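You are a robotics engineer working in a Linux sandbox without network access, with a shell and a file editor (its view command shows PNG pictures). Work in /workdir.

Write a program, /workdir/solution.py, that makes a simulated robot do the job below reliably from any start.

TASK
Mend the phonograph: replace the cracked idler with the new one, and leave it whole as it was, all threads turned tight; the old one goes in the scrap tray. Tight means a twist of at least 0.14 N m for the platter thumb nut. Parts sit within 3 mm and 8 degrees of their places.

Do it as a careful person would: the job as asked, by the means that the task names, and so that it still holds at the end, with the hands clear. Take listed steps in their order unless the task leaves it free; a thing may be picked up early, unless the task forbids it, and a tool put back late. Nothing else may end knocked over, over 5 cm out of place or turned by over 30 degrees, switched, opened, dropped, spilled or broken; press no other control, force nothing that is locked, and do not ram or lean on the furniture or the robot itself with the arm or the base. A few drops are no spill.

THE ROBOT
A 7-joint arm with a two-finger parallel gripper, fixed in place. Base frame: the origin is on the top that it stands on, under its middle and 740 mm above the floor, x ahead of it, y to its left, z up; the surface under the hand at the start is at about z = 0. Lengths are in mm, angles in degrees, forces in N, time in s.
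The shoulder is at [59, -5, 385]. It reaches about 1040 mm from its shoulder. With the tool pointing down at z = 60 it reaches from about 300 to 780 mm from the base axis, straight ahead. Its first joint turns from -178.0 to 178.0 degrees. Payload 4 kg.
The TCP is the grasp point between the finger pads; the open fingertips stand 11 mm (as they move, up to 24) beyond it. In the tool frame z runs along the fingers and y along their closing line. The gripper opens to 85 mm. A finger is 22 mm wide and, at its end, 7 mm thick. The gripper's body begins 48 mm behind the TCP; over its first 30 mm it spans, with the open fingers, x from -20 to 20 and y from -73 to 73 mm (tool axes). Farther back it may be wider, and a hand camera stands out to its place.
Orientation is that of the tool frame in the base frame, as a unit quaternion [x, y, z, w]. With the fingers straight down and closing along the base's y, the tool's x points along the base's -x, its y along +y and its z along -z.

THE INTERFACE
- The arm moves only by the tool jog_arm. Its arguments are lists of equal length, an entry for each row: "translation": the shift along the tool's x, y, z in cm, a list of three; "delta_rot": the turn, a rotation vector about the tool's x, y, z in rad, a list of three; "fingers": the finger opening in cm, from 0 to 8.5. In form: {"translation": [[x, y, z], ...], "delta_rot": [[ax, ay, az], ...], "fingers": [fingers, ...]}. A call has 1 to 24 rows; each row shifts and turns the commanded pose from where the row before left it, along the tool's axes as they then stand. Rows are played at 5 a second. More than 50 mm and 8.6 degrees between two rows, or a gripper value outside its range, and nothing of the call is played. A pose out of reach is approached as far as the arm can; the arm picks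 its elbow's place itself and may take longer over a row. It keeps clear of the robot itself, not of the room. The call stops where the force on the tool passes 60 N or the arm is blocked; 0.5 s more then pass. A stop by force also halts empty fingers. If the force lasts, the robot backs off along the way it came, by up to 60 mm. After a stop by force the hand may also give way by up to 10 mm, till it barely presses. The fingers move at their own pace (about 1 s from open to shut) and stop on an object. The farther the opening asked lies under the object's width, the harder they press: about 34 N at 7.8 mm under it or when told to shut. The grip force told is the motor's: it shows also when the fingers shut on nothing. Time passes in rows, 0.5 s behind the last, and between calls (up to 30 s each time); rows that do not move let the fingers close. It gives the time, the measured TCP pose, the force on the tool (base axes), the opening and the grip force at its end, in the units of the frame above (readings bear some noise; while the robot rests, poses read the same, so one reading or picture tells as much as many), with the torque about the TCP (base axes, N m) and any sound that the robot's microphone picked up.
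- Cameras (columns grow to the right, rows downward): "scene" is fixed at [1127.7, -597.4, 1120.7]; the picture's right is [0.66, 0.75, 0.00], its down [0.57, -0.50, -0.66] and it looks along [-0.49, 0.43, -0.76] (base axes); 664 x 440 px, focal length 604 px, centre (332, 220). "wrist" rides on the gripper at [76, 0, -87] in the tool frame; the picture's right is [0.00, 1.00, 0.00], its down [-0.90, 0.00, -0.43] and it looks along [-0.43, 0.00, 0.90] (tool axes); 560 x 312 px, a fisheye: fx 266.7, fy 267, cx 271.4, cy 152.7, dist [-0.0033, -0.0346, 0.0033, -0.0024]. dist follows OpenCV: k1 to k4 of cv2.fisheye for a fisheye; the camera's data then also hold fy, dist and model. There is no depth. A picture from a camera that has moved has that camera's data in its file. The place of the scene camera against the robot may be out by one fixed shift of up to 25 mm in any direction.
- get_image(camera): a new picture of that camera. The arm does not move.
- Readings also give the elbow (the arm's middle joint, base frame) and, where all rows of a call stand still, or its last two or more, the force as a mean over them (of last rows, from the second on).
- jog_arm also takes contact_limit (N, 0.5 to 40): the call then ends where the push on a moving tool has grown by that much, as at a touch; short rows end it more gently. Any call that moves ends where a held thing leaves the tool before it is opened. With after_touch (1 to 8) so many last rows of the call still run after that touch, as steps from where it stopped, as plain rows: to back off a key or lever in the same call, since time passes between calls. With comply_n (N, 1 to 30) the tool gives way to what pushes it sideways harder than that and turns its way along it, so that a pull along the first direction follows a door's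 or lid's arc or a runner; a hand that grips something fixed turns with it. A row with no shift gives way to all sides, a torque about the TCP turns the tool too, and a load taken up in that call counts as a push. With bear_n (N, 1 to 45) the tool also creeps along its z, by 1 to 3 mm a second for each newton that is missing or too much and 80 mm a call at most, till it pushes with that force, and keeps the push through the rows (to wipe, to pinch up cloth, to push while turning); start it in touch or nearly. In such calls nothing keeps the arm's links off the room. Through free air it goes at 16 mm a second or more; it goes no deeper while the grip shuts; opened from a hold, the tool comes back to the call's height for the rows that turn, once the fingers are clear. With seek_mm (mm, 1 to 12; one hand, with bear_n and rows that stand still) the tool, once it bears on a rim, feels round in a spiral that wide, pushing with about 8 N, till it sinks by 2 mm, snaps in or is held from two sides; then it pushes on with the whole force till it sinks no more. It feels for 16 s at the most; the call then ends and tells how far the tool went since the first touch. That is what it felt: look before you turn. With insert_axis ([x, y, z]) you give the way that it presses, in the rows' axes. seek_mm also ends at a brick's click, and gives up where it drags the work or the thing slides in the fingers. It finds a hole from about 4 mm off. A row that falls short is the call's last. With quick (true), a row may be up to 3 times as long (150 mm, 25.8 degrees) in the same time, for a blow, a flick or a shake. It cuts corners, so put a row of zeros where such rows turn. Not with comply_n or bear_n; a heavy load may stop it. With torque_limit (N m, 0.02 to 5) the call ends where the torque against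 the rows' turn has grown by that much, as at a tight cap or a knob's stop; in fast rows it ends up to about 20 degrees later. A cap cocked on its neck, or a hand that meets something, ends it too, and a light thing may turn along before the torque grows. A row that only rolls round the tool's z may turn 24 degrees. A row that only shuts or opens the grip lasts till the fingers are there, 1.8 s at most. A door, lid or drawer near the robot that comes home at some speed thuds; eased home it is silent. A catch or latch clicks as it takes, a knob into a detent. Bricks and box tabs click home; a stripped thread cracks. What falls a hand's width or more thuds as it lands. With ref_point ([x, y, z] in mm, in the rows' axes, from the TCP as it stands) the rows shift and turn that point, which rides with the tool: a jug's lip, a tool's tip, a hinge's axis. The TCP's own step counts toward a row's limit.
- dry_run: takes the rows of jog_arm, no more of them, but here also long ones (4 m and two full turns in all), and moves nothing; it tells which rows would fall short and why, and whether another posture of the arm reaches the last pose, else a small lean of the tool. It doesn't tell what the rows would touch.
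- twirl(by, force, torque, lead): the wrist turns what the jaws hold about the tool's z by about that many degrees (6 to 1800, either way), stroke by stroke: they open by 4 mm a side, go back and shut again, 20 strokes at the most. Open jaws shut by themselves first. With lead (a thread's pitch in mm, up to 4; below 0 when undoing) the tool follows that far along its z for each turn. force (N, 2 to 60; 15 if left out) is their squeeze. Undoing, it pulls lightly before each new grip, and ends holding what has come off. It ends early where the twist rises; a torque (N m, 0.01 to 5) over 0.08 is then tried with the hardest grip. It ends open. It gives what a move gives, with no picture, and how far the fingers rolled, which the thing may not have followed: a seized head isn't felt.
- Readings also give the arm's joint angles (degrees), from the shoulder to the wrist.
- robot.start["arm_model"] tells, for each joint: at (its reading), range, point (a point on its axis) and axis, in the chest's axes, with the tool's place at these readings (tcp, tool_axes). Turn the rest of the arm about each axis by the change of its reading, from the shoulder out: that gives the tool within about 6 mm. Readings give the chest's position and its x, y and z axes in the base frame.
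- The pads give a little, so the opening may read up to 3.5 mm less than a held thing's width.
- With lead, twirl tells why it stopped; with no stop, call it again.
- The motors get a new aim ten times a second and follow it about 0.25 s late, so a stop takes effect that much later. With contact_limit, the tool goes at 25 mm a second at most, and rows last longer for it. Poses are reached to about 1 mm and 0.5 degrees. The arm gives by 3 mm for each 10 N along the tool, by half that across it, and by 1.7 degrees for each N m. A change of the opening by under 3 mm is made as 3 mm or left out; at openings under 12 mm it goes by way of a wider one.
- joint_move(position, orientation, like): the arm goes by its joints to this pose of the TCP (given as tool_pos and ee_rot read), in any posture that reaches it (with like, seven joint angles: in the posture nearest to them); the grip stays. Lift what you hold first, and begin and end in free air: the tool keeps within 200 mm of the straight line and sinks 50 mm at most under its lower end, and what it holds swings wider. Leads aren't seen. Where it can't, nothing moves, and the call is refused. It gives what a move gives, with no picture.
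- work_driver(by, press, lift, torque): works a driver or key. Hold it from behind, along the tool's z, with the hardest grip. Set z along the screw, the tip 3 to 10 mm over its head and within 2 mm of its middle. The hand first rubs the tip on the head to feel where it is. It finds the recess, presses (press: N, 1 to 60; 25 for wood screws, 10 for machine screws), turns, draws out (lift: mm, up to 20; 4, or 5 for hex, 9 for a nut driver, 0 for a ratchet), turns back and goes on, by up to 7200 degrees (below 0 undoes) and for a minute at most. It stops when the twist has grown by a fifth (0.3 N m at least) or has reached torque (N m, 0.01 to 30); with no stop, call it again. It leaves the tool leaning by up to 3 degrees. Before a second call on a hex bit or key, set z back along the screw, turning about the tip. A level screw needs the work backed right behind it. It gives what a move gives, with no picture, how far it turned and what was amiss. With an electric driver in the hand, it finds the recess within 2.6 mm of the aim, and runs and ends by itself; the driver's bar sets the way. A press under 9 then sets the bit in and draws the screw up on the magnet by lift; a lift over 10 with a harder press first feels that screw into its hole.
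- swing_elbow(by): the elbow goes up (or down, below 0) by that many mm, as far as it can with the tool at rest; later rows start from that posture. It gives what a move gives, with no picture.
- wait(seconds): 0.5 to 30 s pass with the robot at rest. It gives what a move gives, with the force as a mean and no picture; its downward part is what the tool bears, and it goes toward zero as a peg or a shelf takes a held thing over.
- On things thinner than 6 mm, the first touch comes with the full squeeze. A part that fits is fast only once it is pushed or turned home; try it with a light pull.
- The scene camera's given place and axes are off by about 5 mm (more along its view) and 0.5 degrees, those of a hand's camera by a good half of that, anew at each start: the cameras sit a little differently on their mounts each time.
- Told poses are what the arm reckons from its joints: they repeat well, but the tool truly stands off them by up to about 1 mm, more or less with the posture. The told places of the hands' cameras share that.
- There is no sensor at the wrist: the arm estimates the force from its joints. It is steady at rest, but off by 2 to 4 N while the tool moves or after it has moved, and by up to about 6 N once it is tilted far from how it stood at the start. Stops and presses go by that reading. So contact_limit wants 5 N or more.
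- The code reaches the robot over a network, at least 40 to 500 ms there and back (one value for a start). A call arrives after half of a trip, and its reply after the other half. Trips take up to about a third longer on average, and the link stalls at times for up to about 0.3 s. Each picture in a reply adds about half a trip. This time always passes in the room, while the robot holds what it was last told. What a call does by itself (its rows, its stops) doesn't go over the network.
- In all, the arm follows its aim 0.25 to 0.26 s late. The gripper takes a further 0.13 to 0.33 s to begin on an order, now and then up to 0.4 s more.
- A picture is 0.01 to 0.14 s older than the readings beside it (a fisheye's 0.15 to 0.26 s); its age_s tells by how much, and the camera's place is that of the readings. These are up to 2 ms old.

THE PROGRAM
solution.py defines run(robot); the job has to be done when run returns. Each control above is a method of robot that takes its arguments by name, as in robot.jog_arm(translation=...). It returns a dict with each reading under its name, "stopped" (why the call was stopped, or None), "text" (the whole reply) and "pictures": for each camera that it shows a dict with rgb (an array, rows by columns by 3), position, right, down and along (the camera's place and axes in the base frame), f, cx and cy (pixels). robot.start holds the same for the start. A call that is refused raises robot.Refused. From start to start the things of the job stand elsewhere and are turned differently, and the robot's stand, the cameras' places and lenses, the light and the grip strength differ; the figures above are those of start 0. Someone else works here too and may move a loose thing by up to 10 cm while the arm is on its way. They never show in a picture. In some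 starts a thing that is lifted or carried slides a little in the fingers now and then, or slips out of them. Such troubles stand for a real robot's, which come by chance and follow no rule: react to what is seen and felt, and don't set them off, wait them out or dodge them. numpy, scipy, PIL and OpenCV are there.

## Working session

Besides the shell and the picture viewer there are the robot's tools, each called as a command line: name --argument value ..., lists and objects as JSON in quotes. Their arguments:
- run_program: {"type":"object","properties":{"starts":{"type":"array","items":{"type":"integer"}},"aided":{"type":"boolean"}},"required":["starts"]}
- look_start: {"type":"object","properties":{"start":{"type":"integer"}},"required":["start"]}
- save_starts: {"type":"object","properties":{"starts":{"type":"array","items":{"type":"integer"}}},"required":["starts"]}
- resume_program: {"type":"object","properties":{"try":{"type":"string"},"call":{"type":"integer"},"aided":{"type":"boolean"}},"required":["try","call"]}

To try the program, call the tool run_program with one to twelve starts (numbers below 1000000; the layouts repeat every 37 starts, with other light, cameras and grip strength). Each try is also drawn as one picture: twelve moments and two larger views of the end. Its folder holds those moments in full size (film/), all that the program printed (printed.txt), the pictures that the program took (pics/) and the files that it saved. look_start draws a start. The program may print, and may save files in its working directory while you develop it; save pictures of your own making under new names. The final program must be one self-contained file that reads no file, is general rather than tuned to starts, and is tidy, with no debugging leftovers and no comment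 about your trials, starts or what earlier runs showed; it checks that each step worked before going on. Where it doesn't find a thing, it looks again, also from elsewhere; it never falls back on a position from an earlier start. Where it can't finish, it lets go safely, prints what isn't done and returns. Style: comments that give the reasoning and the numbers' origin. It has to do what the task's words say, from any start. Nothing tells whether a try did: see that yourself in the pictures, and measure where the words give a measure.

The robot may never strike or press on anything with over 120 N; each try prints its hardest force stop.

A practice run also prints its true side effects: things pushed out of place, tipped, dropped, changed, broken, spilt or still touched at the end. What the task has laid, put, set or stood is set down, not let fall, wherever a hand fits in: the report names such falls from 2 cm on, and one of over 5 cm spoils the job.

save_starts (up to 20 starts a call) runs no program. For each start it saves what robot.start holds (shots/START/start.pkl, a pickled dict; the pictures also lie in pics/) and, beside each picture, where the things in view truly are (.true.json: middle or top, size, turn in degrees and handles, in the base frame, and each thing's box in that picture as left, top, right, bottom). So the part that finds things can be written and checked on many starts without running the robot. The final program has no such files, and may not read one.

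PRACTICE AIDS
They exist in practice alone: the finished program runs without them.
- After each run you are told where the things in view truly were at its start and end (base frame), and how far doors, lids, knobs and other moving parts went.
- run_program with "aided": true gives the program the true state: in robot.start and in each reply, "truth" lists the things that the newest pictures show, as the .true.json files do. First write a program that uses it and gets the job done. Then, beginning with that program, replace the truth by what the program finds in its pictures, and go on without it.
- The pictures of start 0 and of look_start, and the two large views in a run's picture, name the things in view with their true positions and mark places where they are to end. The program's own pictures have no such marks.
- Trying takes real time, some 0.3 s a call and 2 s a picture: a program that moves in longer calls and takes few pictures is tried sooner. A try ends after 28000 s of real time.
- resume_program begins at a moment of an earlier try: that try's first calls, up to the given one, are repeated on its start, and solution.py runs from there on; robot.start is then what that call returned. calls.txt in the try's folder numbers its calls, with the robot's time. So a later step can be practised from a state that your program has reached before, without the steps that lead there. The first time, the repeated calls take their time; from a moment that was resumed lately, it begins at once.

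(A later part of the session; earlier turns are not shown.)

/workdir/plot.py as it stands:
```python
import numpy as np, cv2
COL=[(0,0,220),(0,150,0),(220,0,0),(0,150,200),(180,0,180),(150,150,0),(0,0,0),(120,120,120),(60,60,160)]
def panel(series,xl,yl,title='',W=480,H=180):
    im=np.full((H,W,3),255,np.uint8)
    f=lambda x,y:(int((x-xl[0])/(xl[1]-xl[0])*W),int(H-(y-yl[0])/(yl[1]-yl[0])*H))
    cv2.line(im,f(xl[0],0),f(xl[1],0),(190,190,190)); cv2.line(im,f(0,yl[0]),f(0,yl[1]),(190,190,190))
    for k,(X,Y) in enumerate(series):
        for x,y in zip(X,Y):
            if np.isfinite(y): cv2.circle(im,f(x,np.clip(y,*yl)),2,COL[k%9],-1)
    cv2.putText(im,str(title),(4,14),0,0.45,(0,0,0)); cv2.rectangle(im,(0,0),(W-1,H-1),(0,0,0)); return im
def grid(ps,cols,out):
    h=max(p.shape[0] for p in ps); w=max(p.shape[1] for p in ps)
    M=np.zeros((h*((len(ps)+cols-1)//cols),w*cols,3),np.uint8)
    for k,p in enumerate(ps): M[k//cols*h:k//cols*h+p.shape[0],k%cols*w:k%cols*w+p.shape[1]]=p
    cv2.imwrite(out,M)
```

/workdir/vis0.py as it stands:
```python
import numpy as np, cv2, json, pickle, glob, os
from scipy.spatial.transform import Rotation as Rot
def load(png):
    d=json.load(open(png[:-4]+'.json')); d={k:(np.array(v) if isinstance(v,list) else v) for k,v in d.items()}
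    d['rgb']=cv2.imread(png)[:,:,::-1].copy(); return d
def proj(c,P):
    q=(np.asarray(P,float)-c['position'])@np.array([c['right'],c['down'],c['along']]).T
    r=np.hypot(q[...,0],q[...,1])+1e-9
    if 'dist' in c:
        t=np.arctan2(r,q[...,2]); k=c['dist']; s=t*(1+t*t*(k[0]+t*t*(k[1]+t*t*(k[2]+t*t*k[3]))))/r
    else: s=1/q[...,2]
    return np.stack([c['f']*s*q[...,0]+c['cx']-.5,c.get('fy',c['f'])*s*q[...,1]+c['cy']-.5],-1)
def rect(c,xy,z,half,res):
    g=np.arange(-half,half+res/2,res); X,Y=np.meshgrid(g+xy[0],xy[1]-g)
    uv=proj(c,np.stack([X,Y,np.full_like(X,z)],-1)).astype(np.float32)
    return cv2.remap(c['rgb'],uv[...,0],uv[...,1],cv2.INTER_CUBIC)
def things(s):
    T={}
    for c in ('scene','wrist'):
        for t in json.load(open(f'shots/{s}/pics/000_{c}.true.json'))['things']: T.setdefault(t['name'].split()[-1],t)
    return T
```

```bash
cd /workdir && cat src/c_view.py
```

```text
# ------------------------------------------------------------------ pictures

class View:
    """A picture and its camera.  `mount` corrects the told pose by a shift (mm) and a
    turn (rad) in the camera's own axes, `gains` take out the colour cast, and `hand`
    (TCP, tool frame, opening) tells what the fingers hide."""

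    def __init__(self, picture, mount=np.zeros(6), gains=np.ones(3), hand=None):
        self.lens, self.gains, self.hand = picture, gains, hand
        self.told_position = np.array(picture["position"], float)
        self.told_axes = np.array([picture[k] for k in ("right", "down", "along")], float)
        self.rgb = np.asarray(picture["rgb"], np.float32)
        self.set_mount(mount)

    def set_mount(self, mount):
        self.position = self.told_position + mount[:3] @ self.told_axes
        self.axes = Rot.from_rotvec(mount[3:]).as_matrix() @ self.told_axes

    def behind_fingers(self, points):
        """Whether a line of sight meets the palm, a finger (11 mm either side of the
        tool's middle) or the links that slope back from it.  The margins are 3 mm."""
        tcp, frame, opening = self.hand
        eye, rays = (self.position - tcp) @ frame, (points - self.position) @ frame
        hidden = np.zeros(points.shape[:-1], bool)
        for x in (11, 4, -4, -11):
            share = (x - eye[0]) / np.minimum(rays[..., 0], -1e-6)
            aside = np.abs(eye[1] + share * rays[..., 1]) - opening / 2
            z = eye[2] + share * rays[..., 2]
            finger = (aside > -3) & (z < tip_reach(opening) + 3 - 1.2 * np.maximum(aside - 12, 0))
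            hidden |= (share < 1) & (finger | (z < -35))
        return hidden

    def colours(self, points):
        """RGB at a 2-D array of base-frame points; NaN where they are out of sight."""
        lens = self.lens
        q = (points - self.position) @ self.axes.T
        off_axis = np.hypot(q[..., 0], q[..., 1]) + 1e-9
        angle = np.arctan2(off_axis, q[..., 2])
        if "dist" in lens:
            scale = angle * np.polyval([*lens["dist"][::-1], 1], angle ** 2) / off_axis
        else:
            scale = 1 / np.maximum(q[..., 2], 1e-6)
        # The told centre counts from a pixel's corner, the array from its middle.
        u = lens["f"] * scale * q[..., 0] + lens["cx"] - 0.5
        v = lens.get("fy", lens["f"]) * scale * q[..., 1] + lens["cy"] - 0.5
        rows, columns = self.rgb.shape[:2]
        # The fisheye's image circle ends 63 degrees off its axis.
        seen = (angle < np.radians(61)) & (u > 1) & (u < columns - 2) & (v > 1) & (v < rows - 2)
        if self.hand:
            seen &= ~self.behind_fingers(points)
        rgb = cv2.remap(self.rgb, u.astype(np.float32), v.astype(np.float32), cv2.INTER_CUBIC)
        # A few grey levels are added so that grain in the dark does not pass for colour.
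        return np.where(seen[..., None], np.maximum(rgb, 0) * self.gains + 5, np.nan)


def lightness(rgb):
    return np.log(rgb.mean(-1))


def darkness(rgb):
    return -lightness(rgb)


def warmth(rgb):
    """With the platter's mat taken as grey: table -0.3 to -0.5, steel and the black
    hand -0.15 to 0, the deck's plate 0.1, brass and the tray over 0.5."""
    return np.log(rgb[..., 0] / rgb[..., 2])


def redness(rgb):
    return np.log(rgb[..., 0] / rgb[..., 1])


def yellowness(rgb):
    """Over 0.3 for the tray, also where it glares; under 0.15 for wood and the plate."""
    return np.log(rgb[..., 1] ** 2 / (rgb[..., 0] * rgb[..., 2]))


def ramp(values, low, high):
    return np.clip((values - low) / (high - low), 0, 1)


def grid(centre, half, step, z):
    """Points of a level square round `centre`; the first index runs along x."""
    ticks = np.arange(-half, half + step / 2, step)
    x, y = np.meshgrid(centre[0] + ticks, centre[1] + ticks, indexing="ij")
    return np.stack([x, y, np.full_like(x, z, float)], -1)


def ring_mean(values, inner, outer, step):
    """The mean over a ring round each cell; NaN where under 60 % of it is in view."""
    reach = np.arange(-int(outer / step), int(outer / step) + 1) * step
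    radius = np.hypot(*np.meshgrid(reach, reach))
    ring = ((radius >= inner) & (radius <= outer)).astype(np.float32)
    total, share = (cv2.filter2D(v.astype(np.float32), -1, ring / ring.sum(),
                                 borderType=cv2.BORDER_CONSTANT)
                    for v in (np.nan_to_num(values), np.isfinite(values)))
    return np.where(share > 0.6, total / np.maximum(share, 0.6), np.nan)


@dataclass(frozen=True)
class Rim:
    """A level circle on a part, across which `feature` falls going outward.  It shows
    between the angles `arc`, counted either way from the side that faces the camera."""
    radius: float
    height: float
    feature: object
    arc: tuple = (0, 180)

    def edges(self, view, foot, window):
        """Outward normals, and how far along each the steepest fall lies (NaN: none)."""
        angles = np.arange(-178, 180, 4)
        angles = angles[(abs(angles) >= self.arc[0]) & (abs(angles) <= self.arc[1])]
        normals = unit(angles + bearing(view.position - foot)).T
        normals = np.c_[normals, np.zeros(len(angles))]
        offsets, step = np.linspace(-window, window, 41, retstep=True)
        points = foot + [0, 0, self.height] + normals[:, None] * (self.radius + offsets)[:, None]
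        profile = self.feature(view.colours(points))
        seen = np.isfinite(profile).all(1)
        if not seen.any():
            return normals[seen], np.zeros(0)
        fall = -ndimage.gaussian_filter1d(profile[seen], max(1, 0.5 / step), order=1, mode="nearest")
        peak = fall.argmax(1)
        inner = np.clip(peak, 1, 39)
        before, top, after = (fall[np.arange(len(fall)), inner + k] for k in (-1, 0, 1))
        found = offsets[inner] + step * (before - after) / (2 * (before - 2 * top + after) - 1e-9)
        return normals[seen], np.where((peak == inner) & (top > 0.03 * step), found, np.nan)


def fit_rims(view, rims, foot):
    """The place of a part, refined on its rims, and the share of them that it explains."""
    foot = np.array(foot, float)
    for window in (max(4.0, rims[0].radius / 7), 3.0, 2.0):
        normals, offsets = map(np.concatenate, zip(*(r.edges(view, foot, window) for r in rims)))
        found = np.isfinite(offsets)
        if found.sum() < 20:
            return foot, 0.0
        # Blur moves an edge the same way all round, so a common growth is fitted too.
        model = np.c_[normals[found, :2], np.ones(found.sum())]
        fit = optimize.least_squares(lambda x: np.r_[model @ x - offsets[found], x[2]],
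                                     np.zeros(3), loss="cauchy", f_scale=window / 8)
        foot[:2] += fit.x[:2]
    return foot, np.sum(np.abs(fit.fun[:-1]) < 0.5) / len(offsets)
```

```bash
cd /workdir && cat src/d_find.py
```

```text
# ----------------------------------------------------------------- the things
# Each spot_* function scores a level view for its thing: about 1 where the thing
# stands alone, under 0.5 elsewhere.  The radii are those of the things, with a gap
# where a slanting view shows their sides.

def off_table(rgb):
    return ramp(warmth(rgb), -0.28, -0.16)


def brass(rgb):
    return ramp(warmth(rgb), 0.15, 0.4)


def spot_deck(rgb, step):
    """The platter's mat, an evenly dark disc on the cream plate, with the deck's red
    case round it; the robot's dark foot has no red near."""
    light = lightness(rgb)
    mat = ring_mean(light, 45, 72, step)
    spread = np.sqrt(np.maximum(ring_mean(light ** 2, 45, 72, step) - mat ** 2, 0))
    red = ring_mean(ramp(redness(rgb), 0.3, 0.5), 90, 190, step)
    return ((ring_mean(light, 86, 100, step) - mat - 1.5 * spread) / 0.7
            + 0.5 * ramp(np.nan_to_num(red), 0, 0.02) - 0.25)


def spot_platter(rgb, step):
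    return ring_mean(off_table(rgb), 40, 83, step) - ring_mean(off_table(rgb), 88, 108, step)


def spot_nut(rgb, step):
    return ring_mean(brass(rgb), 0, 11, step) - 1.5 * ring_mean(brass(rgb), 24, 32, step)


def spot_cap(rgb, step):
    return (ring_mean(off_table(rgb) - brass(rgb), 0, 6, step)
            - 1.5 * ring_mean(off_table(rgb), 15, 22, step))


def spot_new_idler(rgb, step):
    """Black and steel but for its bush, with a tyre darker than the table round it."""
    island = (ring_mean(off_table(rgb) - brass(rgb), 9, 19, step)
              - ring_mean(off_table(rgb), 32, 40, step))
    tyre = ring_mean(lightness(rgb), 30, 38, step) - ring_mean(lightness(rgb), 17, 23, step)
    return 0.65 * island + 0.35 * ramp(tyre, 0.1, 0.35)


def spot_old_idler(rgb, step):
    brown = ramp(redness(rgb), 0.12, 0.25)
    return ring_mean(brown, 10, 20, step) - 1.5 * ring_mean(brown, 30, 38, step)


def spot_tray(rgb, step):
    yellow = ramp(yellowness(rgb), 0.17, 0.25) * ramp(warmth(rgb), 0.1, 0.2)
    return (0.6 * ring_mean(yellow, 0, 50, step) + 0.6 * ring_mean(yellow, 50, 70, step)
            - 2 * ring_mean(yellow, 85, 100, step))


def sheen(rgb):
    """Sets bare steel off from the table whether it mirrors the sky or the hand."""
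    return warmth(rgb) + 0.5 * lightness(rgb)


@dataclass(frozen=True)
class Thing:
    """Sizes in mm, measured in pictures and by touch.  Heights count from its foot."""
    name: str
    radius: float
    height: float
    spot: object
    level: float           # the height at which `spot` looks
    rims: tuple = ()
    width: float = 0.0     # where the fingers take it
    tips: float = 2.3      # how high the fingertips then stay


MAT = Rim(79.5, 32, darkness, (0, 120))
DECK = Thing("deck", 175, 130, spot_deck, 95)
TRAY = Thing("scrap tray", 80, 22, spot_tray, 14)
PLATTER = Thing("platter", 85, 48, spot_platter, 32, (MAT,), width=38, tips=34.5)
NUT = Thing("thumb nut", 14, 17, spot_nut, 14,
            (Rim(12.7, 16, warmth, (100, 180)), Rim(12.7, 0.5, warmth, (0, 80))), width=28)
CAP = Thing("cap", 8, 11, spot_cap, 10, (Rim(8, 11, sheen),), width=16)
NEW_IDLER = Thing("new idler", 22, 12, spot_new_idler, 9, (Rim(16.3, 10.5, lightness),), width=44)
OLD_IDLER = Thing("cracked idler", 22, 12, spot_old_idler, 9, (Rim(6.7, 12, lightness),), width=44)

# The height of each part's foot in the whole phonograph.
SEAT = {PLATTER: 63.0, NUT: 111.0, OLD_IDLER: 63.0, NEW_IDLER: 63.0, CAP: 75.0}


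def spot(view, thing, near, within):
    """The best score for a thing within that distance of `near`, and its foot there."""
    step = float(np.clip(thing.radius / 12, 1.5, 4))
    points = grid(near, within + thing.radius + 25, step, near[2] + thing.level)
    score = np.nan_to_num(thing.spot(view.colours(points), step), nan=-9)
    score[np.linalg.norm(points[..., :2] - near[:2], axis=-1) > within] = -9
    score = ndimage.gaussian_filter(np.maximum(score, 0), 0.7)
    best = np.unravel_index(score.argmax(), score.shape)
    return score[best], at(points[best], near[2])


def grey_gains(view, spindle):
    """Gains that make the platter's mat grey."""
    points = grid(spindle, 70, 4, SEAT[PLATTER] + MAT.height)
    radius = np.linalg.norm(points[..., :2] - spindle[:2], axis=-1)
    mat = np.nanmedian(view.colours(points)[(radius > 45) & (radius < 70)], axis=0) - 5
    return view.gains * mat.mean() / mat


def calibrate(views, spindle):
    """Fit the hand camera's mount to the mat's edge as seen from several heights and
    sides.  Returns the mount, the spindle's place and the share of the edge that fits."""
    level = SEAT[PLATTER] + MAT.height
    # How far off the mount may be (mm, rad), the place (free) and the mat's radius.
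    spread = np.r_[4, 4, 8, 0.008, 0.008, 0.008, 1e3, 1e3, 0.5]
    start = values = np.r_[np.zeros(6), spindle[:2], MAT.radius]
    for window in (14, 5, 2.5):
        foot, rays, looked = at(values[6:8], SEAT[PLATTER]), [], 0
        for view in views:
            view.set_mount(values[:6])
            normals, offsets = MAT.edges(view, foot, window)
            edge = at(foot, level) + normals * (MAT.radius + offsets)[:, None]
            rays.append((edge[np.isfinite(offsets)] - view.position) @ view.axes.T)
            looked += len(offsets)

        def misfit(x):
            gaps = []
            for view, own in zip(views, rays):
                view.set_mount(x[:6])
                ways = own @ view.axes
                edge = view.position + ways * (level - view.position[2]) / ways[:, 2:]
                gaps.append(np.linalg.norm(edge[:, :2] - x[6:8], axis=1) - x[8])
            return np.concatenate([(x - start) / spread, *gaps])

        fit = optimize.least_squares(misfit, values, loss="soft_l1", f_scale=0.3,
                                     x_scale=np.minimum(spread, 4))
        values = fit.x
    return values[:6], values[6:8], np.sum(np.abs(fit.fun[9:]) < 1) / max(looked, 1)


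class Room:
    """A height map of the table: bare top, low things, the deck, and all the rest,
    which counts as tall: the leaflet, the robot's foot, and what lies off the table."""

    STEP, LOW, TALL = 5.0, 22.0, 300.0

    def __init__(self, views, places):
        self.places = places
        self.points = grid((400, 0), 900, self.STEP, 0)
        # One clear sight of the top is enough: in other views something may hide it.
        bare = np.any([cv2.blur((warmth(v.colours(self.points)) < -0.22) * 1.0, (3, 3)) > 0.6
                       for v in views], axis=0)
        # The deck is 280 x 210 with its middle 30 mm off the spindle.  It is turned the
        # way that leaves bare top round it and none within it.
        outside = min((self.beyond_deck(yaw) for yaw in range(0, 360, 4)),
                      key=lambda d: 2 * bare[d < 0].mean() - bare[(d > 25) & (d < 50)].mean())
        # Seen from aside, the deck hides up to 45 mm of the top round it.
        deck = (outside < 45) & ~bare
        rest = ~bare & ~deck
        if TRAY in places:
            rest &= self.distance(places[TRAY]) > TRAY.radius + 5
        tall = ndimage.minimum_filter(rest, 13, mode="nearest")
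        tall = ndimage.binary_dilation(tall, np.ones((3, 3)), 10, rest)
        self.fixed = np.select([tall, deck, ~bare], [self.TALL, DECK.height, self.LOW], 0.0)

    def beyond_deck(self, yaw):
        offsets = self.points[..., :2] - self.places[DECK][:2]
        return np.maximum(np.abs(offsets @ unit(yaw) - 30) - 140, np.abs(offsets @ unit(yaw + 90)) - 105)

    def distance(self, place):
        return np.linalg.norm(self.points[..., :2] - place[:2], axis=-1)

    def heights(self, without=None):
        """The map with the loose things at their present places, one of them left out."""
        heights = self.fixed.copy()
        if without in self.places:
            heights[(self.distance(self.places[without]) < without.radius + 12) & (heights <= self.LOW)] = 0
        for thing, foot in self.places.items():
            if thing not in (without, DECK):
                covered = self.distance(foot) < thing.radius
                heights[covered] = np.maximum(heights[covered], foot[2] + thing.height)
        return heights

    def clearance(self, above, without=None):
        """For each cell, the distance to the nearest thing higher than `above`."""
        return ndimage.distance_transform_edt(self.heights(without) <= above) * self.STEP

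    def read(self, values, points):
        cells = np.rint((points[..., :2] - self.points[0, 0, :2]) / self.STEP).astype(int)
        cells = np.clip(cells, 0, len(values) - 1)
        return values[cells[..., 0], cells[..., 1]]
```

```bash
cd /workdir && cat src/e_job.py; cat src/z_dev.py; cat build.py
```

```text
# -------------------------------------------------------------------- the job

HOVER = 55.0    # from this far back the camera sees a part clear of the fingers
PITCHES = (0, 4, -4, 8, -8, 12, -12, 16, -16, 20, 25, 30, 35, 40, 45)
# The hand as balls (x, y, z in the tool frame; radius): links, camera, wrist.
HAND = ((0, 55, -35, 20), (0, -55, -35, 20), (75, 0, -85, 55), (0, 0, -150, 55))


@dataclass
class Hold:
    part: Thing
    pitch: float
    offset: np.ndarray      # the part's foot in the tool frame

    @classmethod
    def plan(cls, part, pitch):
        """A leaning finger's lower corner keeps the height of a straight one's end, and
        the tool's axis crosses the part's 4 mm over its top: the pads then cover most."""
        tilt = np.radians(abs(pitch))
        crossing = part.height + 4
        from_tips = (crossing - part.tips - 11 * np.sin(tilt)) / np.cos(tilt)
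        return cls(part, pitch, np.array([0, 0, tip_reach(part.width) - from_tips])
                   - crossing * tool_frame(0, pitch)[2])

    def tcp(self, foot, heading):
        return foot - tool_frame(heading, self.pitch) @ self.offset


class Job:
    def __init__(self, robot):
        self.robot = robot
        self.arm = Arm(robot)
        self.mount, self.gains = np.zeros(6), np.ones(3)
        self.places = {}        # where each thing's foot was last seen or set
        self.room = None
        self.stations = []      # where the hand has looked over the table from
        self.hold = None
        self.spindle = self.stud = None
        self.stud_stance = None

    # ---- looking

    def look(self):
        arm = self.arm
        picture = self.robot.get_image(camera="wrist")["pictures"]["wrist"]
        return View(picture, self.mount, self.gains, (arm.pos, arm.frame, arm.width))

    def look_round(self, point, rolls=(-144, -72, 0, 72, 144)):
        """Pictures at several rolls of the hand: each shows a band along the closing line."""
        arm, views = self.arm, []
        if arm.reply["joint angles"][6] * rolls[0] < 0:
            rolls = rolls[::-1]
        for roll in rolls:
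            arm.move(point, arm.outward(point) + roll, rest=2)
            views.append(self.look())
        return views

    def station(self, place, z=380.0):
        """A point over a place, or as near as the arm gets at that height, which clears
        the 265 mm leaflet."""
        arm = self.arm
        reach = np.clip(np.linalg.norm((place - arm.shoulder)[:2]), 340, 600)
        return at(arm.shoulder[:2] + reach * unit(arm.outward(place)), z)

    def best(self, views, thing, near=None, within=1000):
        """Where a thing scores best in these views, or None."""
        near = at(self.arm.shoulder, 0) if near is None else near
        score, foot = max((spot(v, thing, near, within) for v in views), key=lambda hit: hit[0])
        log("best", thing.name, score, foot)  # DEV
        return foot if score > 0.62 else None

    def survey(self):
        arm = self.arm
        deck = self.best([View(self.robot.start["pictures"]["scene"])], DECK)
        arm.move(at(arm.pos, max(arm.pos[2], 380)))
        if deck is None:
            deck = self.best(self.look_round(arm.aim), DECK)
        if deck is None:
            raise Trouble("the phonograph is not to be seen")
        over = self.station(deck)
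        arm.move(over, split_frame(arm.frame)[0] + wrap(arm.outward(over) - arm.outward(arm.pos)))
        arm.unfold(over, arm.outward(over) - 90)
        views = self.look_round(over)
        deck = self.best(views, DECK, deck, 200)
        if deck is None:
            raise Trouble("the phonograph is not to be seen from above")
        self.gains = np.median([g for g in (grey_gains(v, deck) for v in views) if np.isfinite(g).all()], 0)
        self.mount, deck, _ = calibrate(views, deck)
        close = (self.look_round(at(deck, 230), (-120, 0, 120))
                 + self.look_round(at(deck, 170), (-90, 0, 90)))
        self.mount, self.spindle, share = calibrate(views + close, deck)
        log("calibrated", self.mount[:3], np.degrees(self.mount[3:]), self.spindle, share, self.gains)  # DEV
        if share < 0.7:
            raise Trouble("the platter's outline does not fit")
        for view in views:
            view.gains = self.gains
        self.places[DECK] = at(self.spindle, 0)
        self.places[PLATTER] = at(self.spindle, SEAT[PLATTER])
        self.places[NUT] = at(self.spindle, SEAT[NUT])

        # The table runs on beyond what this station shows: look again from farther along it.
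        room = Room(views, self.places)
        reach = room.distance(arm.shoulder)
        far = self.station(room.points[(room.fixed == 0) & (reach > 650) & (reach < 900)].mean(0))
        arm.move(at(arm.aim, 300))
        views += self.look_round(far)
        self.stations = [over, far]
        for thing in (TRAY, NEW_IDLER):
            foot = self.best(views, thing)
            if foot is not None:
                self.places[thing] = foot
        self.room = Room(views, self.places)
        dump_room(self)  # DEV

    def search(self, thing):
        """Look for a thing on the table: round its last place, then from all stations."""
        last = self.places.pop(thing, None)
        tries = [(s, None, 1000) for s in self.stations]
        if last is not None:
            tries.insert(0, (self.station(last, 300), at(last, 0), 200))
        for point, near, within in tries:
            self.travel(point, self.arm.outward(point))
            foot = self.best(self.look_round(point, (-60, 0, 60)), thing, near, within)
            if foot is not None:
                self.places[thing] = foot
                return
        raise Trouble(f"the {thing.name} is not to be seen")

    def locate(self, part, stance=None, pitch=None):
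        """Hover over a part and measure its place; returns the heading and hold for it."""
        for _ in range(5):
            if part not in self.places:
                self.search(part)
            last = self.places[part]
            heading, lean = stance or self.stance(part, last, pitch)
            hold = Hold.plan(part, lean)
            self.open(part.width + 16)
            self.travel(hold.tcp(last, heading) - HOVER * tool_frame(heading, lean)[:, 2], heading, lean)
            view = self.look()
            foot = self.best([view], part, last, 70)
            if foot is None:
                self.search(part)
                continue
            foot, share = fit_rims(view, part.rims, foot)
            log("locate", part.name, foot, share, "last", last, "tcp", self.arm.pos, heading, lean, self.arm.reply["joint angles"])  # DEV
            self.places[part] = foot
            if share > 0.55 and np.linalg.norm(foot - last) < 8:
                return heading, hold
        raise Trouble(f"the {part.name} cannot be made out")

    # ---- planning

    def stance(self, part, foot, pitch=None, headings=None):
        """The heading and pitch that reach a part with the most room for the hand."""
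        arm, room = self.arm, self.room
        outward = arm.outward(foot)
        span = part.width / 2 + 12
        balls = np.array([(0, span, 15, 10), (0, -span, 15, 10), *HAND], float)
        levels = (0, room.LOW, DECK.height)
        clearances = [room.clearance(level, part) for level in levels]
        options = []
        for heading in outward + np.arange(-135, 136, 15) if headings is None else headings:
            for lean in PITCHES if pitch is None else [pitch]:
                tcp = Hold.plan(part, lean).tcp(foot, heading)
                if all(arm.reaches(tcp + [0, 0, up], heading, lean) for up in (0, 80)):
                    cost = abs(wrap(heading - outward)) + 15 * abs(lean)
                    for centre, radius in zip(tcp + balls[:, :3] @ tool_frame(heading, lean).T, balls[:, 3]):
                        # A ball minds only what is higher than its underside.
                        level = max(0, np.searchsorted(levels, centre[2] - radius) - 1)
                        cost += 8 * max(0, radius + 20 - room.read(clearances[level], centre))
                    options.append((cost, heading, lean))
                    break
        if not options:
            raise Trouble(f"the {part.name} is out of reach")
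        return min(options)[1:]

    def parking(self, part, near, pitches):
        """Bare table near a place, with room for the hand, in reach at these pitches."""
        arm, room = self.arm, self.room
        free = room.clearance(0, part)
        cost = (room.distance(near) + 5 * np.maximum(part.radius + 65 - free, 0)
                + 2 * np.maximum(150 - room.clearance(DECK.height), 0))
        reach = room.distance(arm.shoulder)
        usable = (free > part.radius + 15) & (reach > 275) & (reach < 780)
        for foot in room.points[usable][np.argsort(cost[usable])]:
            poses = [(Hold.plan(part, p).tcp(foot, heading), heading, p)
                     for p in pitches for heading in [arm.outward(foot) + 180 * (p < 0)]]
            if all(arm.reaches(tcp + [0, 0, up], *rest) for tcp, *rest in poses for up in (0, 130)):
                return foot
        raise Trouble(f"there is no room for the {part.name}")

    def route(self, start, goal):
        """A way with one bend, off tall things and within the arm's ring of reach."""
        room, shoulder = self.room, self.arm.shoulder[:2]
        bends = grid((start + goal) / 2, 240, 20, 0).reshape(-1, 1, 3)[..., :2]
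        shares = np.linspace(0, 1, 40)[:, None]
        ways = np.concatenate([start + shares * (bends - start), bends + shares * (goal - bends)], 1)
        reach = np.linalg.norm(ways - shoulder, axis=-1)
        ends = reach[0, [0, -1]]
        tight = (np.maximum(140 - room.read(room.clearance(DECK.height), ways), 0) / 40) ** 2
        beyond = np.maximum(min(275, *ends) - reach, 0) + np.maximum(reach - max(680, *ends), 0)
        steps = np.linalg.norm(np.diff(ways, axis=1), axis=-1)
        cost = (steps * (1 + tight + beyond)[:, 1:]).sum(1) + 0.01 * np.ptp(steps, axis=1)
        return ways[cost.argmin()]

    # ---- moving

    def open(self, opening):
        if self.arm.fingers != opening:
            self.arm.set_fingers(opening)

    def travel(self, goal, heading, pitch=0.0):
        """Go to a pose over the table, no higher than what lies on the way demands."""
        arm, room, hold = self.arm, self.room, self.hold
        path = [goal]
        if np.linalg.norm((goal - arm.aim)[:2]) > 25:
            way = self.route(arm.aim[:2], goal[:2])
            heights = room.heights(hold and hold.part)
            heights[heights == room.TALL] = 0
            # The fingers or their load pass 20 mm over things, with 30 mm to spare
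            # sideways; the links and the camera are wider, but ride higher.
            radius, drop = (hold.part.radius, hold.offset[2]) if hold else (30, 24)
            need = np.max([room.read(ndimage.maximum_filter(heights, int(2 * r / room.STEP) + 1), way) + up
                           for r, up in ((radius + 30, drop + 20), (85, 30), (140, -20))], axis=0)
            need = np.minimum(np.maximum.accumulate(need), np.maximum.accumulate(need[::-1])[::-1])
            path = [*np.c_[way, np.maximum(need, np.linspace(arm.aim[2], goal[2], len(way)))], goal]
        arm.move(path, heading, pitch, step=20 if hold else 30, rest=2)

    def rise(self, by, **options):
        self.arm.move(self.arm.aim + [0, 0, by], **options)

    def held_foot(self):
        return self.arm.pos + self.arm.frame @ self.hold.offset

    def lower(self, z, limit=6):
        """Let the held part down till it touches or its foot is at z; returns its height."""
        arm = self.arm
        arm.follow(arm.aim + [0, 0, z - self.held_foot()[2]], step=2.5, contact_limit=limit)
        log("lower", self.hold.part.name, self.held_foot(), arm.force, arm.width, arm.reply["stopped"])  # DEV
        return self.held_foot()[2]

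    def close_on(self, heading, hold):
        """From the hover, take hold of the part just measured."""
        arm, part = self.arm, hold.part
        foot, hover = self.places[part], arm.aim
        if arm.follow(hold.tcp(foot, heading), step=5, contact_limit=8):
            arm.set_fingers(0)
            log("grip", part.name, arm.pos, arm.width, arm.force, arm.reply["grip_force"])  # DEV
            if abs(arm.width - part.width) < 2.5:
                # Closing centres the part between the pads, or the hand on the part.
                arm.resync()
                hold.offset = arm.frame.T @ (foot - arm.pos) * [1, 0, 1]
                self.hold = hold
                return
            self.open(part.width + 16)
        log("missed", arm.pos, arm.reply["stopped"])  # DEV
        arm.move(hover)
        raise Trouble(f"the fingers missed the {part.name}")

    def check_hold(self):
        part = self.hold.part
        if abs(self.arm.width - part.width) > 3:
            raise Trouble(f"the {part.name} slipped out of the fingers")

    def carry(self, foot, heading):
        self.travel(self.hold.tcp(foot, heading), heading, self.hold.pitch)
        self.check_hold()
        self.look(); log("carried", self.held_foot(), self.arm.width)  # DEV

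    def let_go(self, spare=16):
        part = self.hold.part
        self.places[part] = self.held_foot()
        self.hold = None
        self.open(part.width + spare)
        self.rise(HOVER)

    def park(self, near, *pitches):
        """Set the held part on the table."""
        part, pitch = self.hold.part, self.hold.pitch
        foot = self.parking(part, near, (pitch, *pitches))
        heading, _ = self.stance(part, foot, pitch)
        self.carry(foot + [0, 0, 20], heading)
        if self.lower(-5) > 9:
            raise Trouble("something lies where the part was to go")
        self.let_go()
        self.places[part][2] = 0
        self.locate(part, (heading, pitch))
        calib_views(self, part, heading, pitch)  # DEV

    def pick(self, part, pitch=None):
        """Pick a part off the table; with `pitch`, so that it is upright at that pitch."""
        if part not in self.places:
            self.search(part)
        if pitch is not None:
            try:
                self.stance(part, self.places[part], pitch)
            except Trouble:
                # Too far out for that pitch: take it as the arm can, and set it nearer.
                self.pick(part)
                self.park(self.places[part], pitch)
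        self.close_on(*self.locate(part, pitch=pitch))
        self.rise(25, step=10)
        self.check_hold()

    def fit(self, seat, heading, entry, rest=0.0, play=1.5):
        """Slide the held part over its pin till its foot is `rest` over the seat."""
        arm = self.arm
        self.carry(seat + [0, 0, entry + 8], heading)
        arm.move(self.hold.tcp(seat + [0, 0, entry + 5], heading), rest=1)
        mark("fit " + self.hold.part.name, self)  # DEV
        gap = self.lower(seat[2] + rest - 3, 8) - seat[2] - rest
        for radius in (0.6, 1.2, 2.0, 3.0):
            if gap < play:
                break
            circle = [at(seat[:2] + radius * unit(a), self.held_foot()[2] - 2) for a in range(0, 405, 45)]
            arm.follow([self.hold.tcp(p, heading) for p in circle], step=0.5)
            gap = self.lower(seat[2] + rest - 3, 8) - seat[2] - rest
        if gap > play:
            raise Trouble(f"the {self.hold.part.name} does not go home")

    # ---- the steps

    def over_spindle(self, part):
        """Hover to take the nut or the platter, with the spindle measured on the mat."""
        stance = self.stance(PLATTER, at(self.spindle, SEAT[PLATTER]), 0)
        self.places[PLATTER] = at(self.spindle, SEAT[PLATTER])
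        heading, _ = self.locate(PLATTER, stance)
        self.spindle = self.places[PLATTER][:2]
        return heading

    def remove_nut(self):
        arm = self.arm
        heading = self.over_spindle(NUT)
        self.places[NUT] = at(self.spindle, SEAT[NUT])
        self.open(NUT.width + 16)
        self.close_on(heading, Hold.plan(NUT, 0))
        for _ in range(8):
            stopped = arm.routine("twirl", by=-1800, force=30, lead=-1.0)["stopped"] or ""
            log("twirl", arm.pos, arm.width, stopped)  # DEV
            if "come off" in stopped:
                break
        else:
            raise Trouble("the thumb nut does not come off")
        self.rise(20, step=5)
        self.check_hold()
        self.places[PLATTER] = self.parking(PLATTER, self.spindle, [0])
        self.park(self.spindle)

    def remove_platter(self):
        heading = self.over_spindle(PLATTER)
        self.close_on(heading, Hold.plan(PLATTER, 0))
        self.rise(75, step=5)
        self.check_hold()
        self.park(self.spindle)

    def find_stud(self):
        point = at(self.spindle, 200)
        self.travel(point, self.arm.outward(point))
        foot = self.best(self.look_round(point, (-45, 45)), OLD_IDLER, at(self.spindle, SEAT[OLD_IDLER]), 85)
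        if foot is None:
            raise Trouble("the cracked idler is not to be seen")
        self.places[OLD_IDLER] = foot
        inward = bearing(self.spindle - foot[:2]) + 10
        self.stud_stance = self.stance(OLD_IDLER, foot, headings=(inward, inward + 180))

    def remove_cap(self):
        self.find_stud()
        heading, pitch = self.stud_stance
        self.locate(OLD_IDLER, self.stud_stance)
        self.places[CAP] = at(self.places[OLD_IDLER], SEAT[CAP])
        self.open(CAP.width + 16)
        self.close_on(heading, Hold.plan(CAP, pitch))
        self.rise(25, step=2.5)
        log("pulled", self.arm.reply["text"])  # DEV
        self.check_hold()
        self.park(self.places[OLD_IDLER])

    def scrap_old_idler(self):
        arm = self.arm
        stance = self.locate(OLD_IDLER, self.stud_stance)
        self.stud = self.places[OLD_IDLER][:2]
        calib_views(self, OLD_IDLER, *self.stud_stance)  # DEV
        self.close_on(*stance)
        self.rise(35, step=5)
        self.check_hold()
        if TRAY not in self.places:
            self.search(TRAY)
        tray = self.places.pop(TRAY)
        heading, pitch = self.stance(OLD_IDLER, at(tray, 4))
        self.places[TRAY] = tray
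        if pitch != self.hold.pitch:
            self.park(tray, pitch)
            self.pick(OLD_IDLER, pitch)
        self.carry(at(tray, 130), heading)
        foot = self.best([self.look()], TRAY, tray, 100)
        self.carry(at(tray, 30), heading)
        self.lower(0)
        self.let_go(9)
        self.rise(40, rest=2)
        self.best([self.look()], TRAY, tray, 100)

    def fit_new_idler(self):
        heading, pitch = self.stud_stance
        self.pick(NEW_IDLER, pitch)
        self.fit(at(self.stud, SEAT[NEW_IDLER]), heading, 19.5)
        self.let_go()
        self.arm.move(self.arm.aim, rest=2)
        foot, share = fit_rims(self.look(), NEW_IDLER.rims, at(self.stud, SEAT[NEW_IDLER]))
        log("idler on", foot, share, self.stud)  # DEV
        self.places[NEW_IDLER] = foot
        calib_views(self, NEW_IDLER, heading, pitch)  # DEV
        self.stud = foot[:2]

    def fit_cap(self):
        arm = self.arm
        heading, pitch = self.stud_stance
        self.pick(CAP, pitch)
        self.fit(at(self.stud, SEAT[CAP]), heading, 8, rest=2, play=2)
        for _ in range(12):
            arm.follow(arm.aim - [0, 0, 1], rest=1)
            log("press", self.held_foot(), arm.force, "snap" in arm.reply["text"])  # DEV
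            if "snap" in arm.reply["text"] or arm.force[2] > 35:
                break
        arm.move(at(arm.aim, arm.pos[2]))
        self.let_go()
        self.arm.move(self.arm.aim, rest=2); self.look()  # DEV

    def fit_platter(self):
        self.pick(PLATTER, 0)
        seat = at(self.spindle, SEAT[PLATTER])
        self.fit(seat, self.stance(PLATTER, seat, 0)[0], 56, play=2.5)
        self.let_go()

    def fit_nut(self):
        arm = self.arm
        heading = self.over_spindle(NUT)
        self.pick(NUT, 0)
        self.fit(at(self.spindle, SEAT[NUT]), heading, 11, rest=7.5, play=1.8)
        self.hold = None
        for _ in range(8):
            stopped = arm.routine("twirl", by=1800, force=20, lead=1.0, torque=0.22)["stopped"] or ""
            log("twirl", arm.pos, arm.width, stopped)  # DEV
            if "torque asked" in stopped:
                break
        self.open(NUT.width + 16)
        self.rise(HOVER, rest=2)
        self.look()  # DEV


def run(robot):
    job = Job(robot)
    for step in (job.survey, job.remove_nut, job.remove_platter, job.remove_cap, job.scrap_old_idler,
                 job.fit_new_idler, job.fit_cap, job.fit_platter, job.fit_nut):
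        mark(step.__name__, job)  # DEV
        try:
            step()
        except Trouble as trouble:
            print("Not done:", step.__name__, trouble)
            return
    print("done")


import pickle, time, traceback, warnings
warnings.simplefilter("ignore")
CALLS = [0]
class Spy:
    def __init__(self, robot): self.r = robot; self.start = robot.start; self.Refused = robot.Refused
    def __getattr__(self, name):
        def call(**kw):
            CALLS[0] += 1
            reply = getattr(self.r, name)(**kw)
            t = reply.get("text", "")
            if "heard" in t: log("HEARD", name, t[t.index("heard"):][:60].replace("\n", " "))
            if reply.get("stopped") and "contact_limit" not in kw and name != "twirl": log("STOPPED", name, reply["stopped"])
            if name == "get_image" and "truth" in reply:
                log("   truth", [(x["name"].split()[-2:], x.get("centre", x.get("top")), x.get("tilt")) for x in reply["truth"] if "deck" not in x["name"] and "leaflet" not in x["name"]])
            return reply
        return call
def log(*a):
    f = lambda x: str(np.round(np.asarray(x, float), 2).tolist()) if isinstance(x, (np.ndarray, float, np.floating)) else str(x)
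    with open("log.txt", "a") as o: o.write(f"{CALLS[0]:3d} " + " ".join(map(f, a)) + "\n")
def mark(name, job):
    log("==", name, "t=", job.arm.reply["time_s"])
    d = {k: v for k, v in job.__dict__.items() if k not in ("robot", "arm", "room", "places", "hold")}
    d["places"] = {t.name: p for t, p in job.places.items()}
    d["hold"] = job.hold and (job.hold.part.name, job.hold.pitch, job.hold.offset)
    d["fixed"] = job.room and job.room.fixed.astype(np.int16)
    d["arm"] = {k: v for k, v in job.arm.__dict__.items() if k not in ("robot", "reply")}
    d["arm"]["reply"] = {k: v for k, v in job.arm.reply.items() if k != "pictures"}
    import zlib
    open(f"state_{CALLS[0]}.bin", "wb").write(zlib.compress(pickle.dumps(d)))
def restore(robot, blob, calls):
    import zlib, base64
    d = pickle.loads(zlib.decompress(base64.b64decode(blob))); CALLS[0] = calls
    T = {t.name: t for t in globals().values() if isinstance(t, Thing)}
    job = Job.__new__(Job); job.__dict__.update(d); job.robot = robot
    job.arm = Arm.__new__(Arm); job.arm.__dict__.update(d["arm"]); job.arm.robot = robot
    job.places = {T[n]: p for n, p in d["places"].items()}
    job.hold = d["hold"] and Hold(T[d["hold"][0]], *d["hold"][1:])
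    job.room = Room.__new__(Room); job.room.places = job.places; job.room.fixed = d["fixed"].astype(float)
    job.room.points = grid((400, 0), 900, Room.STEP, 0)
    return job
def dump_room(job):
    H = job.room.heights(); cv2.imwrite("room.png", cv2.applyColorMap((np.sqrt(H / 300) * 255).astype(np.uint8), cv2.COLORMAP_JET)[::-1, ::-1])
CALIB = False
def calib_views(job, part, heading, pitch):
    if not CALIB or pitch or job.room.read(job.room.clearance(DECK.height), job.places[part]) < 110: return
    arm = job.arm; p = arm.aim.copy(); out = []
    for h in (arm.outward(p) - 90, arm.outward(p) + 90, heading):
        arm.move(p, h, rest=2); foot, share = fit_rims(job.look(), part.rims, job.places[part]); out.append(foot)
    log("CALIB", part.name, "bias toward camera", float((out[1] - out[0])[:2] @ unit(arm.outward(p) + 90) / 2), "side", float((out[1] - out[0])[:2] @ unit(arm.outward(p)) / 2), job.places[part][2], share)
_run = run
def run(robot):
    try: _run(Spy(robot))
    except Exception: log(traceback.format_exc()); print("EXC", traceback.format_exc()[-300:])
import sys,re,base64
# build.py final | dev [extra python text] | resume run call file
src=''.join(open(f'src/{n}.py').read() for n in ('a_head','b_arm','c_view','d_find','e_job'))
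mode=sys.argv[1]
if mode=='final':
    src=''.join(l for l in src.splitlines(True) if not l.rstrip().endswith('# DEV'))
else:
    src+=open('src/z_dev.py').read()
    if mode=='dev': src+='\n'+'\n'.join(sys.argv[2:])+'\n'
    else:
        blob=base64.b64encode(open(f'runs/{sys.argv[2]}/state_{sys.argv[3]}.bin','rb').read()).decode()
        src+='\n'+open(sys.argv[4]).read()+f'\ndef _run(robot): experiment(restore(robot,"{blob}",{sys.argv[3]}))\n'
open('solution.py','w').write(src); compile(src,'solution.py','exec')
```

```bash
cd /workdir && ls runs && grep -v truth runs/016_start0/log.txt | cut -c1-230 && echo ---- && grep -v truth runs/017_start10/log.txt | cut -c1-230 | head -60; cat exp.py; cat dev.py
```

```text
002_start1
004_start0
005_start0
006_start0
007_start0
008_start0
009_start0
010_start0
011_start0
012_start0
013_start0
014_start0
015_start0
015_start1
015_start10
015_start11
015_start18
015_start19
015_start27
015_start29
015_start3
015_start31
015_start5
015_start9
016_start0
016_start10
017_start10
  0 == survey t= 0.0
  0 best deck 1.11 [364.0, -48.1, 0.0]
 13 best deck 1.16 [360.0, -44.1, 0.0]
 25 calibrated [-0.94, 1.06, -1.01] [-0.21, -0.4, -0.0] [356.39, -45.78] 0.98 [0.94, 1.01, 1.06]
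 36 best scrap tray 0.99 [739.0, 42.9, 0.0]
 36 best new idler 0.99 [730.83, -88.27, 0.0]
 36 == remove_nut t= 58.2
 39 best platter 0.77 [352.39, -41.78, 63.0]
 39 locate platter [356.33, -45.64, 63.0] 0.98 last [356.39, -45.78, 63.0] tcp [356.2, -45.9, 175.4] -8.76 0 [-32.8, 27.4, -31.1, 130.9, 30.0, 28.5, -30.8]
 42 grip thumb nut [356.3, -45.9, 136.9] 28.1 [0.1, 2.4, -1.3] 33.9
 43 twirl [356.4, -45.3, 139.1] 41.7 
 44 twirl [356.7, -45.9, 141.0] 41.7 
 45 twirl [356.9, -46.4, 143.5] 41.7 
 46 twirl [356.8, -46.2, 148.8] 27.7 it has come off its thread and is still held
 50 carried [599.69, -64.05, 20.3] 27.7
 51 lower thumb nut [600.39, -63.95, 0.7] [0.2, 0.3, -1.4] 27.7 stopped in row 11: the force on the tool changed by as much as was asked; the commanded pose now lies on the row's line, as far along as the tool got
 55 best thumb nut 0.98 [599.39, -63.45, 0.0]
 55 locate thumb nut [600.12, -63.91, 0.0] 0.96 last [600.39, -63.95, 0.0] tcp [600.4, -64.3, 81.1] -6.85 0 [-8.0, 54.3, -1.7, 85.5, 2.0, 40.3, -1.6]
 62 CALIB thumb nut bias toward camera 0.37 side -0.17 0.0 0.96
 62 == remove_platter t= 373.1
 65 best platter 0.79 [352.33, -37.64, 63.0]
 65 locate platter [356.94, -40.22, 63.0] 0.33 last [356.33, -45.64, 63.0] tcp [355.6, -45.4, 175.8] -8.74 0 [-9.7, 23.5, -1.1, 131.7, 1.4, 24.8, -1.1]
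 67 best platter 0.76 [352.94, -40.22, 63.0]
 67 locate platter [356.24, -45.62, 63.0] 0.96 last [356.94, -40.22, 63.0] tcp [357.0, -39.9, 175.0] -8.74 0 [-8.4, 23.7, -0.9, 131.7, 1.2, 24.6, -2.4]
 69 grip platter [356.0, -46.0, 120.2] 37.4 [-0.9, 1.7, 0.0] 33.2
 72 carried [329.48, 220.17, 20.8] 37.4
 73 lower platter [330.2, 220.25, 0.3] [-1.3, -0.3, -5.1] 37.4 stopped in row 11: the force on the tool changed by as much as was asked; the commanded pose now lies on the row's line, as far along as the tool got
 77 best platter 0.49 [326.2, 224.25, 0.0]
 84 best platter 0.66 [328.2, 226.25, 0.0]
 86 best platter 0.45 [328.2, 226.25, 0.0]
 93 best platter 0.68 [326.2, 228.25, 0.0]
 95 best platter 0.46 [326.2, 224.25, 0.0]
102 best platter 0.67 [328.2, 226.25, 0.0]
104 best platter 0.45 [328.2, 226.25, 0.0]
111 best platter 0.66 [326.2, 224.25, 0.0]
113 best platter 0.45 [330.2, 224.25, 0.0]
120 best platter 0.65 [328.2, 226.25, 0.0]
----
 39 best platter 0.76 [730.66, -35.89, 63.0]
 39 locate platter [734.24, -35.15, 63.0] 0.44 last [734.66, -31.89, 63.0] tcp [733.6, -32.3, 174.3] -2.71 0 [-1.9, 63.0, 3.0, 44.0, -2.8, 73.3, 1.3]
 41 best platter 0.75 [730.24, -35.15, 63.0]
 41 locate platter [734.42, -32.1, 63.0] 1.0 last [734.24, -35.15, 63.0] tcp [733.5, -34.7, 174.4] -2.71 0 [-2.1, 63.0, 3.0, 44.0, -2.8, 73.3, 1.5]
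 44 grip thumb nut [734.5, -31.3, 137.5] 27.8 [0.2, 0.5, 0.2] 30.5
 46 back [734.6, -32.1, 136.5] [0.0, -1.2, -0.4] [0.04, -0.02, 0.05] 38.1 j3,j7 29.1 -127.4 None 95.5
 47 shut [734.1, -31.6, 136.9] [-2.2, 0.1, 0.5] [0.14, 0.01, 0.04] 27.8 j3,j7 29.0 -127.3 None 97.4
 48 roll [734.6, -31.3, 137.3] [-1.0, 1.0, -0.9] [0.07, -0.02, 0.15] 27.8 j3,j7 -53.7 -20.6 None 100.2
 49 roll [734.0, -31.2, 137.5] [-2.4, 0.8, -0.5] [0.23, 0.05, -0.03] 27.8 j3,j7 -68.5 116.2 None 103.8
 53 back [734.3, -31.3, 136.6] [-0.1, -0.7, -0.9] [-0.09, 0.19, 0.22] 37.7 j3,j7 -34.8 -154.5 None 115.2
 54 shut [734.0, -31.5, 136.6] [-1.2, -0.5, -0.7] [0.19, 0.38, 0.22] 28.1 j3,j7 -34.8 -154.4 None 117.2
 55 roll [734.8, -31.3, 136.8] [1.1, 1.7, -0.9] [-0.33, -0.03, 0.02] 28.1 j3,j7 -57.1 -21.2 None 120.5
 56 roll [733.9, -31.2, 137.5] [-1.0, 2.1, -1.0] [0.0, 0.0, 0.15] 28.1 j3,j7 -72.7 115.5 None 123.8
 60 back [734.8, -32.3, 137.1] [-0.4, -1.7, -1.2] [0.13, 0.03, 0.15] 37.7 j3,j7 -39.5 -156.0 None 135.3
 61 shut [734.3, -31.5, 137.3] [-2.5, -0.1, 0.2] [0.14, 0.05, 0.16] 27.8 j3,j7 -39.5 -156.1 None 137.0
 62 roll [734.4, -31.5, 137.6] [-3.3, 1.5, -0.1] [-0.11, 0.1, -0.05] 27.8 j3,j7 -60.9 -22.3 None 140.3
 63 roll [734.4, -31.2, 138.0] [-4.0, 0.9, 1.1] [-0.06, 0.11, -0.04] 27.8 j3,j7 -74.7 114.8 None 143.7
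 67 back [735.0, -31.9, 137.1] [-0.8, -0.8, -0.6] [0.04, -0.06, 0.23] 37.7 j3,j7 -44.0 -157.9 None 156.0
 68 shut [734.5, -31.3, 137.4] [-2.6, 0.7, -0.4] [0.06, 0.01, 0.23] 28.1 j3,j7 -44.1 -157.7 None 157.9
 69 roll [734.2, -31.4, 137.8] [-3.3, -0.2, 0.7] [0.21, 0.06, 0.01] 28.1 j3,j7 -64.7 -23.3 None 161.2
 70 roll [734.2, -31.5, 137.9] [-5.2, 1.7, 0.6] [-0.07, -0.26, 0.06] 28.1 j3,j7 -76.8 114.7 None 164.6
 74 back [734.6, -31.6, 140.6] [-0.8, -1.3, -0.9] [-0.09, -0.05, 0.08] 38.1 j3,j7 -49.9 -159.6 None 176.6
 75 shut [734.4, -31.1, 140.6] [-1.7, -0.4, -0.5] [-0.03, 0.03, 0.05] 27.8 j3,j7 -49.9 -159.6 None 178.5
 76 roll [734.2, -31.2, 141.0] [-2.7, 0.9, -0.8] [0.01, -0.08, 0.08] 27.8 j3,j7 -66.4 -23.4 None 181.9
 77 roll [734.3, -31.4, 141.3] [-3.7, 1.9, 1.0] [-0.07, 0.19, 0.11] 27.8 j3,j7 -79.1 114.2 None 185.3
 81 back [734.6, -32.5, 140.8] [-1.9, -0.6, -0.2] [-0.17, -0.2, 0.08] 38.1 j3,j7 -54.5 -161.2 None 197.2
 82 shut [733.8, -31.7, 140.8] [-3.5, 1.0, 0.7] [-0.14, -0.16, 0.06] 27.8 j3,j7 -54.6 -161.1 None 199.2
 83 roll [734.7, -31.4, 141.2] [1.0, 0.2, 1.3] [0.17, -0.13, 0.13] 27.8 j3,j7 -69.9 -24.7 None 202.5
 84 roll [733.8, -31.2, 141.5] [-2.1, -0.2, 3.0] [0.35, 0.05, 0.12] 27.8 j3,j7 -81.4 113.7 None 205.9
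 88 back [734.7, -31.6, 140.3] [-0.9, -1.5, -1.4] [0.05, -0.04, 0.16] 37.7 j3,j7 -59.6 -162.0 None 218.2
 89 shut [734.3, -31.4, 140.5] [-2.7, -0.5, -0.7] [0.13, 0.0, 0.16] 28.1 j3,j7 -59.6 -161.8 None 220.1
 90 roll [734.5, -31.4, 140.9] [-3.9, 1.6, -0.4] [-0.18, 0.07, 0.18] 28.1 j3,j7 -74.0 -24.6 None 223.5
 91 roll [734.2, -31.2, 141.4] [-2.9, 0.4, 0.0] [0.17, 0.19, 0.07] 28.1 j3,j7 -83.4 114.4 None 226.9
 93 pull [734.2, -31.2, 141.4] [0.7, 0.6, -8.8] [0.18, 0.09, 0.06] 28.1 j3,j7 -83.2 114.4 None 229.1
def experiment(job):
    arm=job.arm
    heading = job.over_spindle(NUT)
    job.places[NUT] = at(job.spindle, SEAT[NUT])
    job.open(NUT.width + 16)
    job.close_on(heading, Hold.plan(NUT, 0))
    def st(tag): log(tag,arm.pos,arm.force,np.array(arm.reply['moment']),arm.width,'j3,j7',arm.reply['joint angles'][2],arm.reply['joint angles'][6],arm.reply['stopped'],arm.reply['time_s'])
    out=arm.outward(job.spindle); z=arm.aim[2]
    for k in range(11):
        job.open(38)
        arm.move(at(job.spindle,z+0.4),out-140); st('back')
        arm.set_fingers(0); st('shut')
        for j in range(2):
            arm.roll(-140); st('roll')
        z+=280/360
        job.look()
        if k>=6:
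            p=arm.aim.copy()
            free=arm.follow(p+[0,0,6],step=2,contact_limit=8); st('pull')
            if free: break
            arm.move(p)
    job.look()
import sys,glob,json,warnings,os; warnings.simplefilter('ignore')
exec(''.join(open(f'src/{n}.py').read() for n in ('a_head','b_arm','c_view','d_find')))
from vis0 import load,things
from plot import grid as mont, panel
STARTS=[0,1,3,5,9,10,11,18,19,27,29,31]
def pics(s): return [load(f) for f in sorted(glob.glob(f'runs/015_start{s}/pics/*wrist.png'))[1:]]
def ring(c,r,z,n=90):
    a=np.linspace(0,2*np.pi,n,endpoint=False); N=np.c_[np.cos(a),np.sin(a),0*a]
    return at(c,z)+r*N,N
CAM=np.array([[0,1,0],[-.9012,0,-.4334],[-.4334,0,.9012]])
def hand_of(p,opening):
    A=np.array([p['right'],p['down'],p['along']]); F=A.T@CAM   # tool axes as columns
    return (np.array(p['position'])-F@[76.5,0,-87],F,opening)
def show_rims(v,rims,foot,half=30,res=0.2,z=None,title=''):
    z=foot[2]+rims[0].height if z is None else z
    P=grid(foot,half,res,z); im=np.nan_to_num(v.colours(P)).clip(0,255).astype(np.uint8)[:,:,::-1].copy()
    for r in rims:
        N,t=r.edges(v,foot,2.0)
        for n,o in zip(N,t):
            for rr,col in ((r.radius,(0,255,0)),(r.radius+o,(255,0,255))):
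                if not np.isfinite(rr): continue
                p=foot+[0,0,r.height]+n*rr; p=v.position+(p-v.position)*(z-v.position[2])/(p[2]-v.position[2])
                cv2.circle(im,(int((p[1]-foot[1]+half)/res),int((p[0]-foot[0]+half)/res)),1,col,-1)
    cv2.putText(im,title,(3,13),0,.4,(0,255,255)); return im
```

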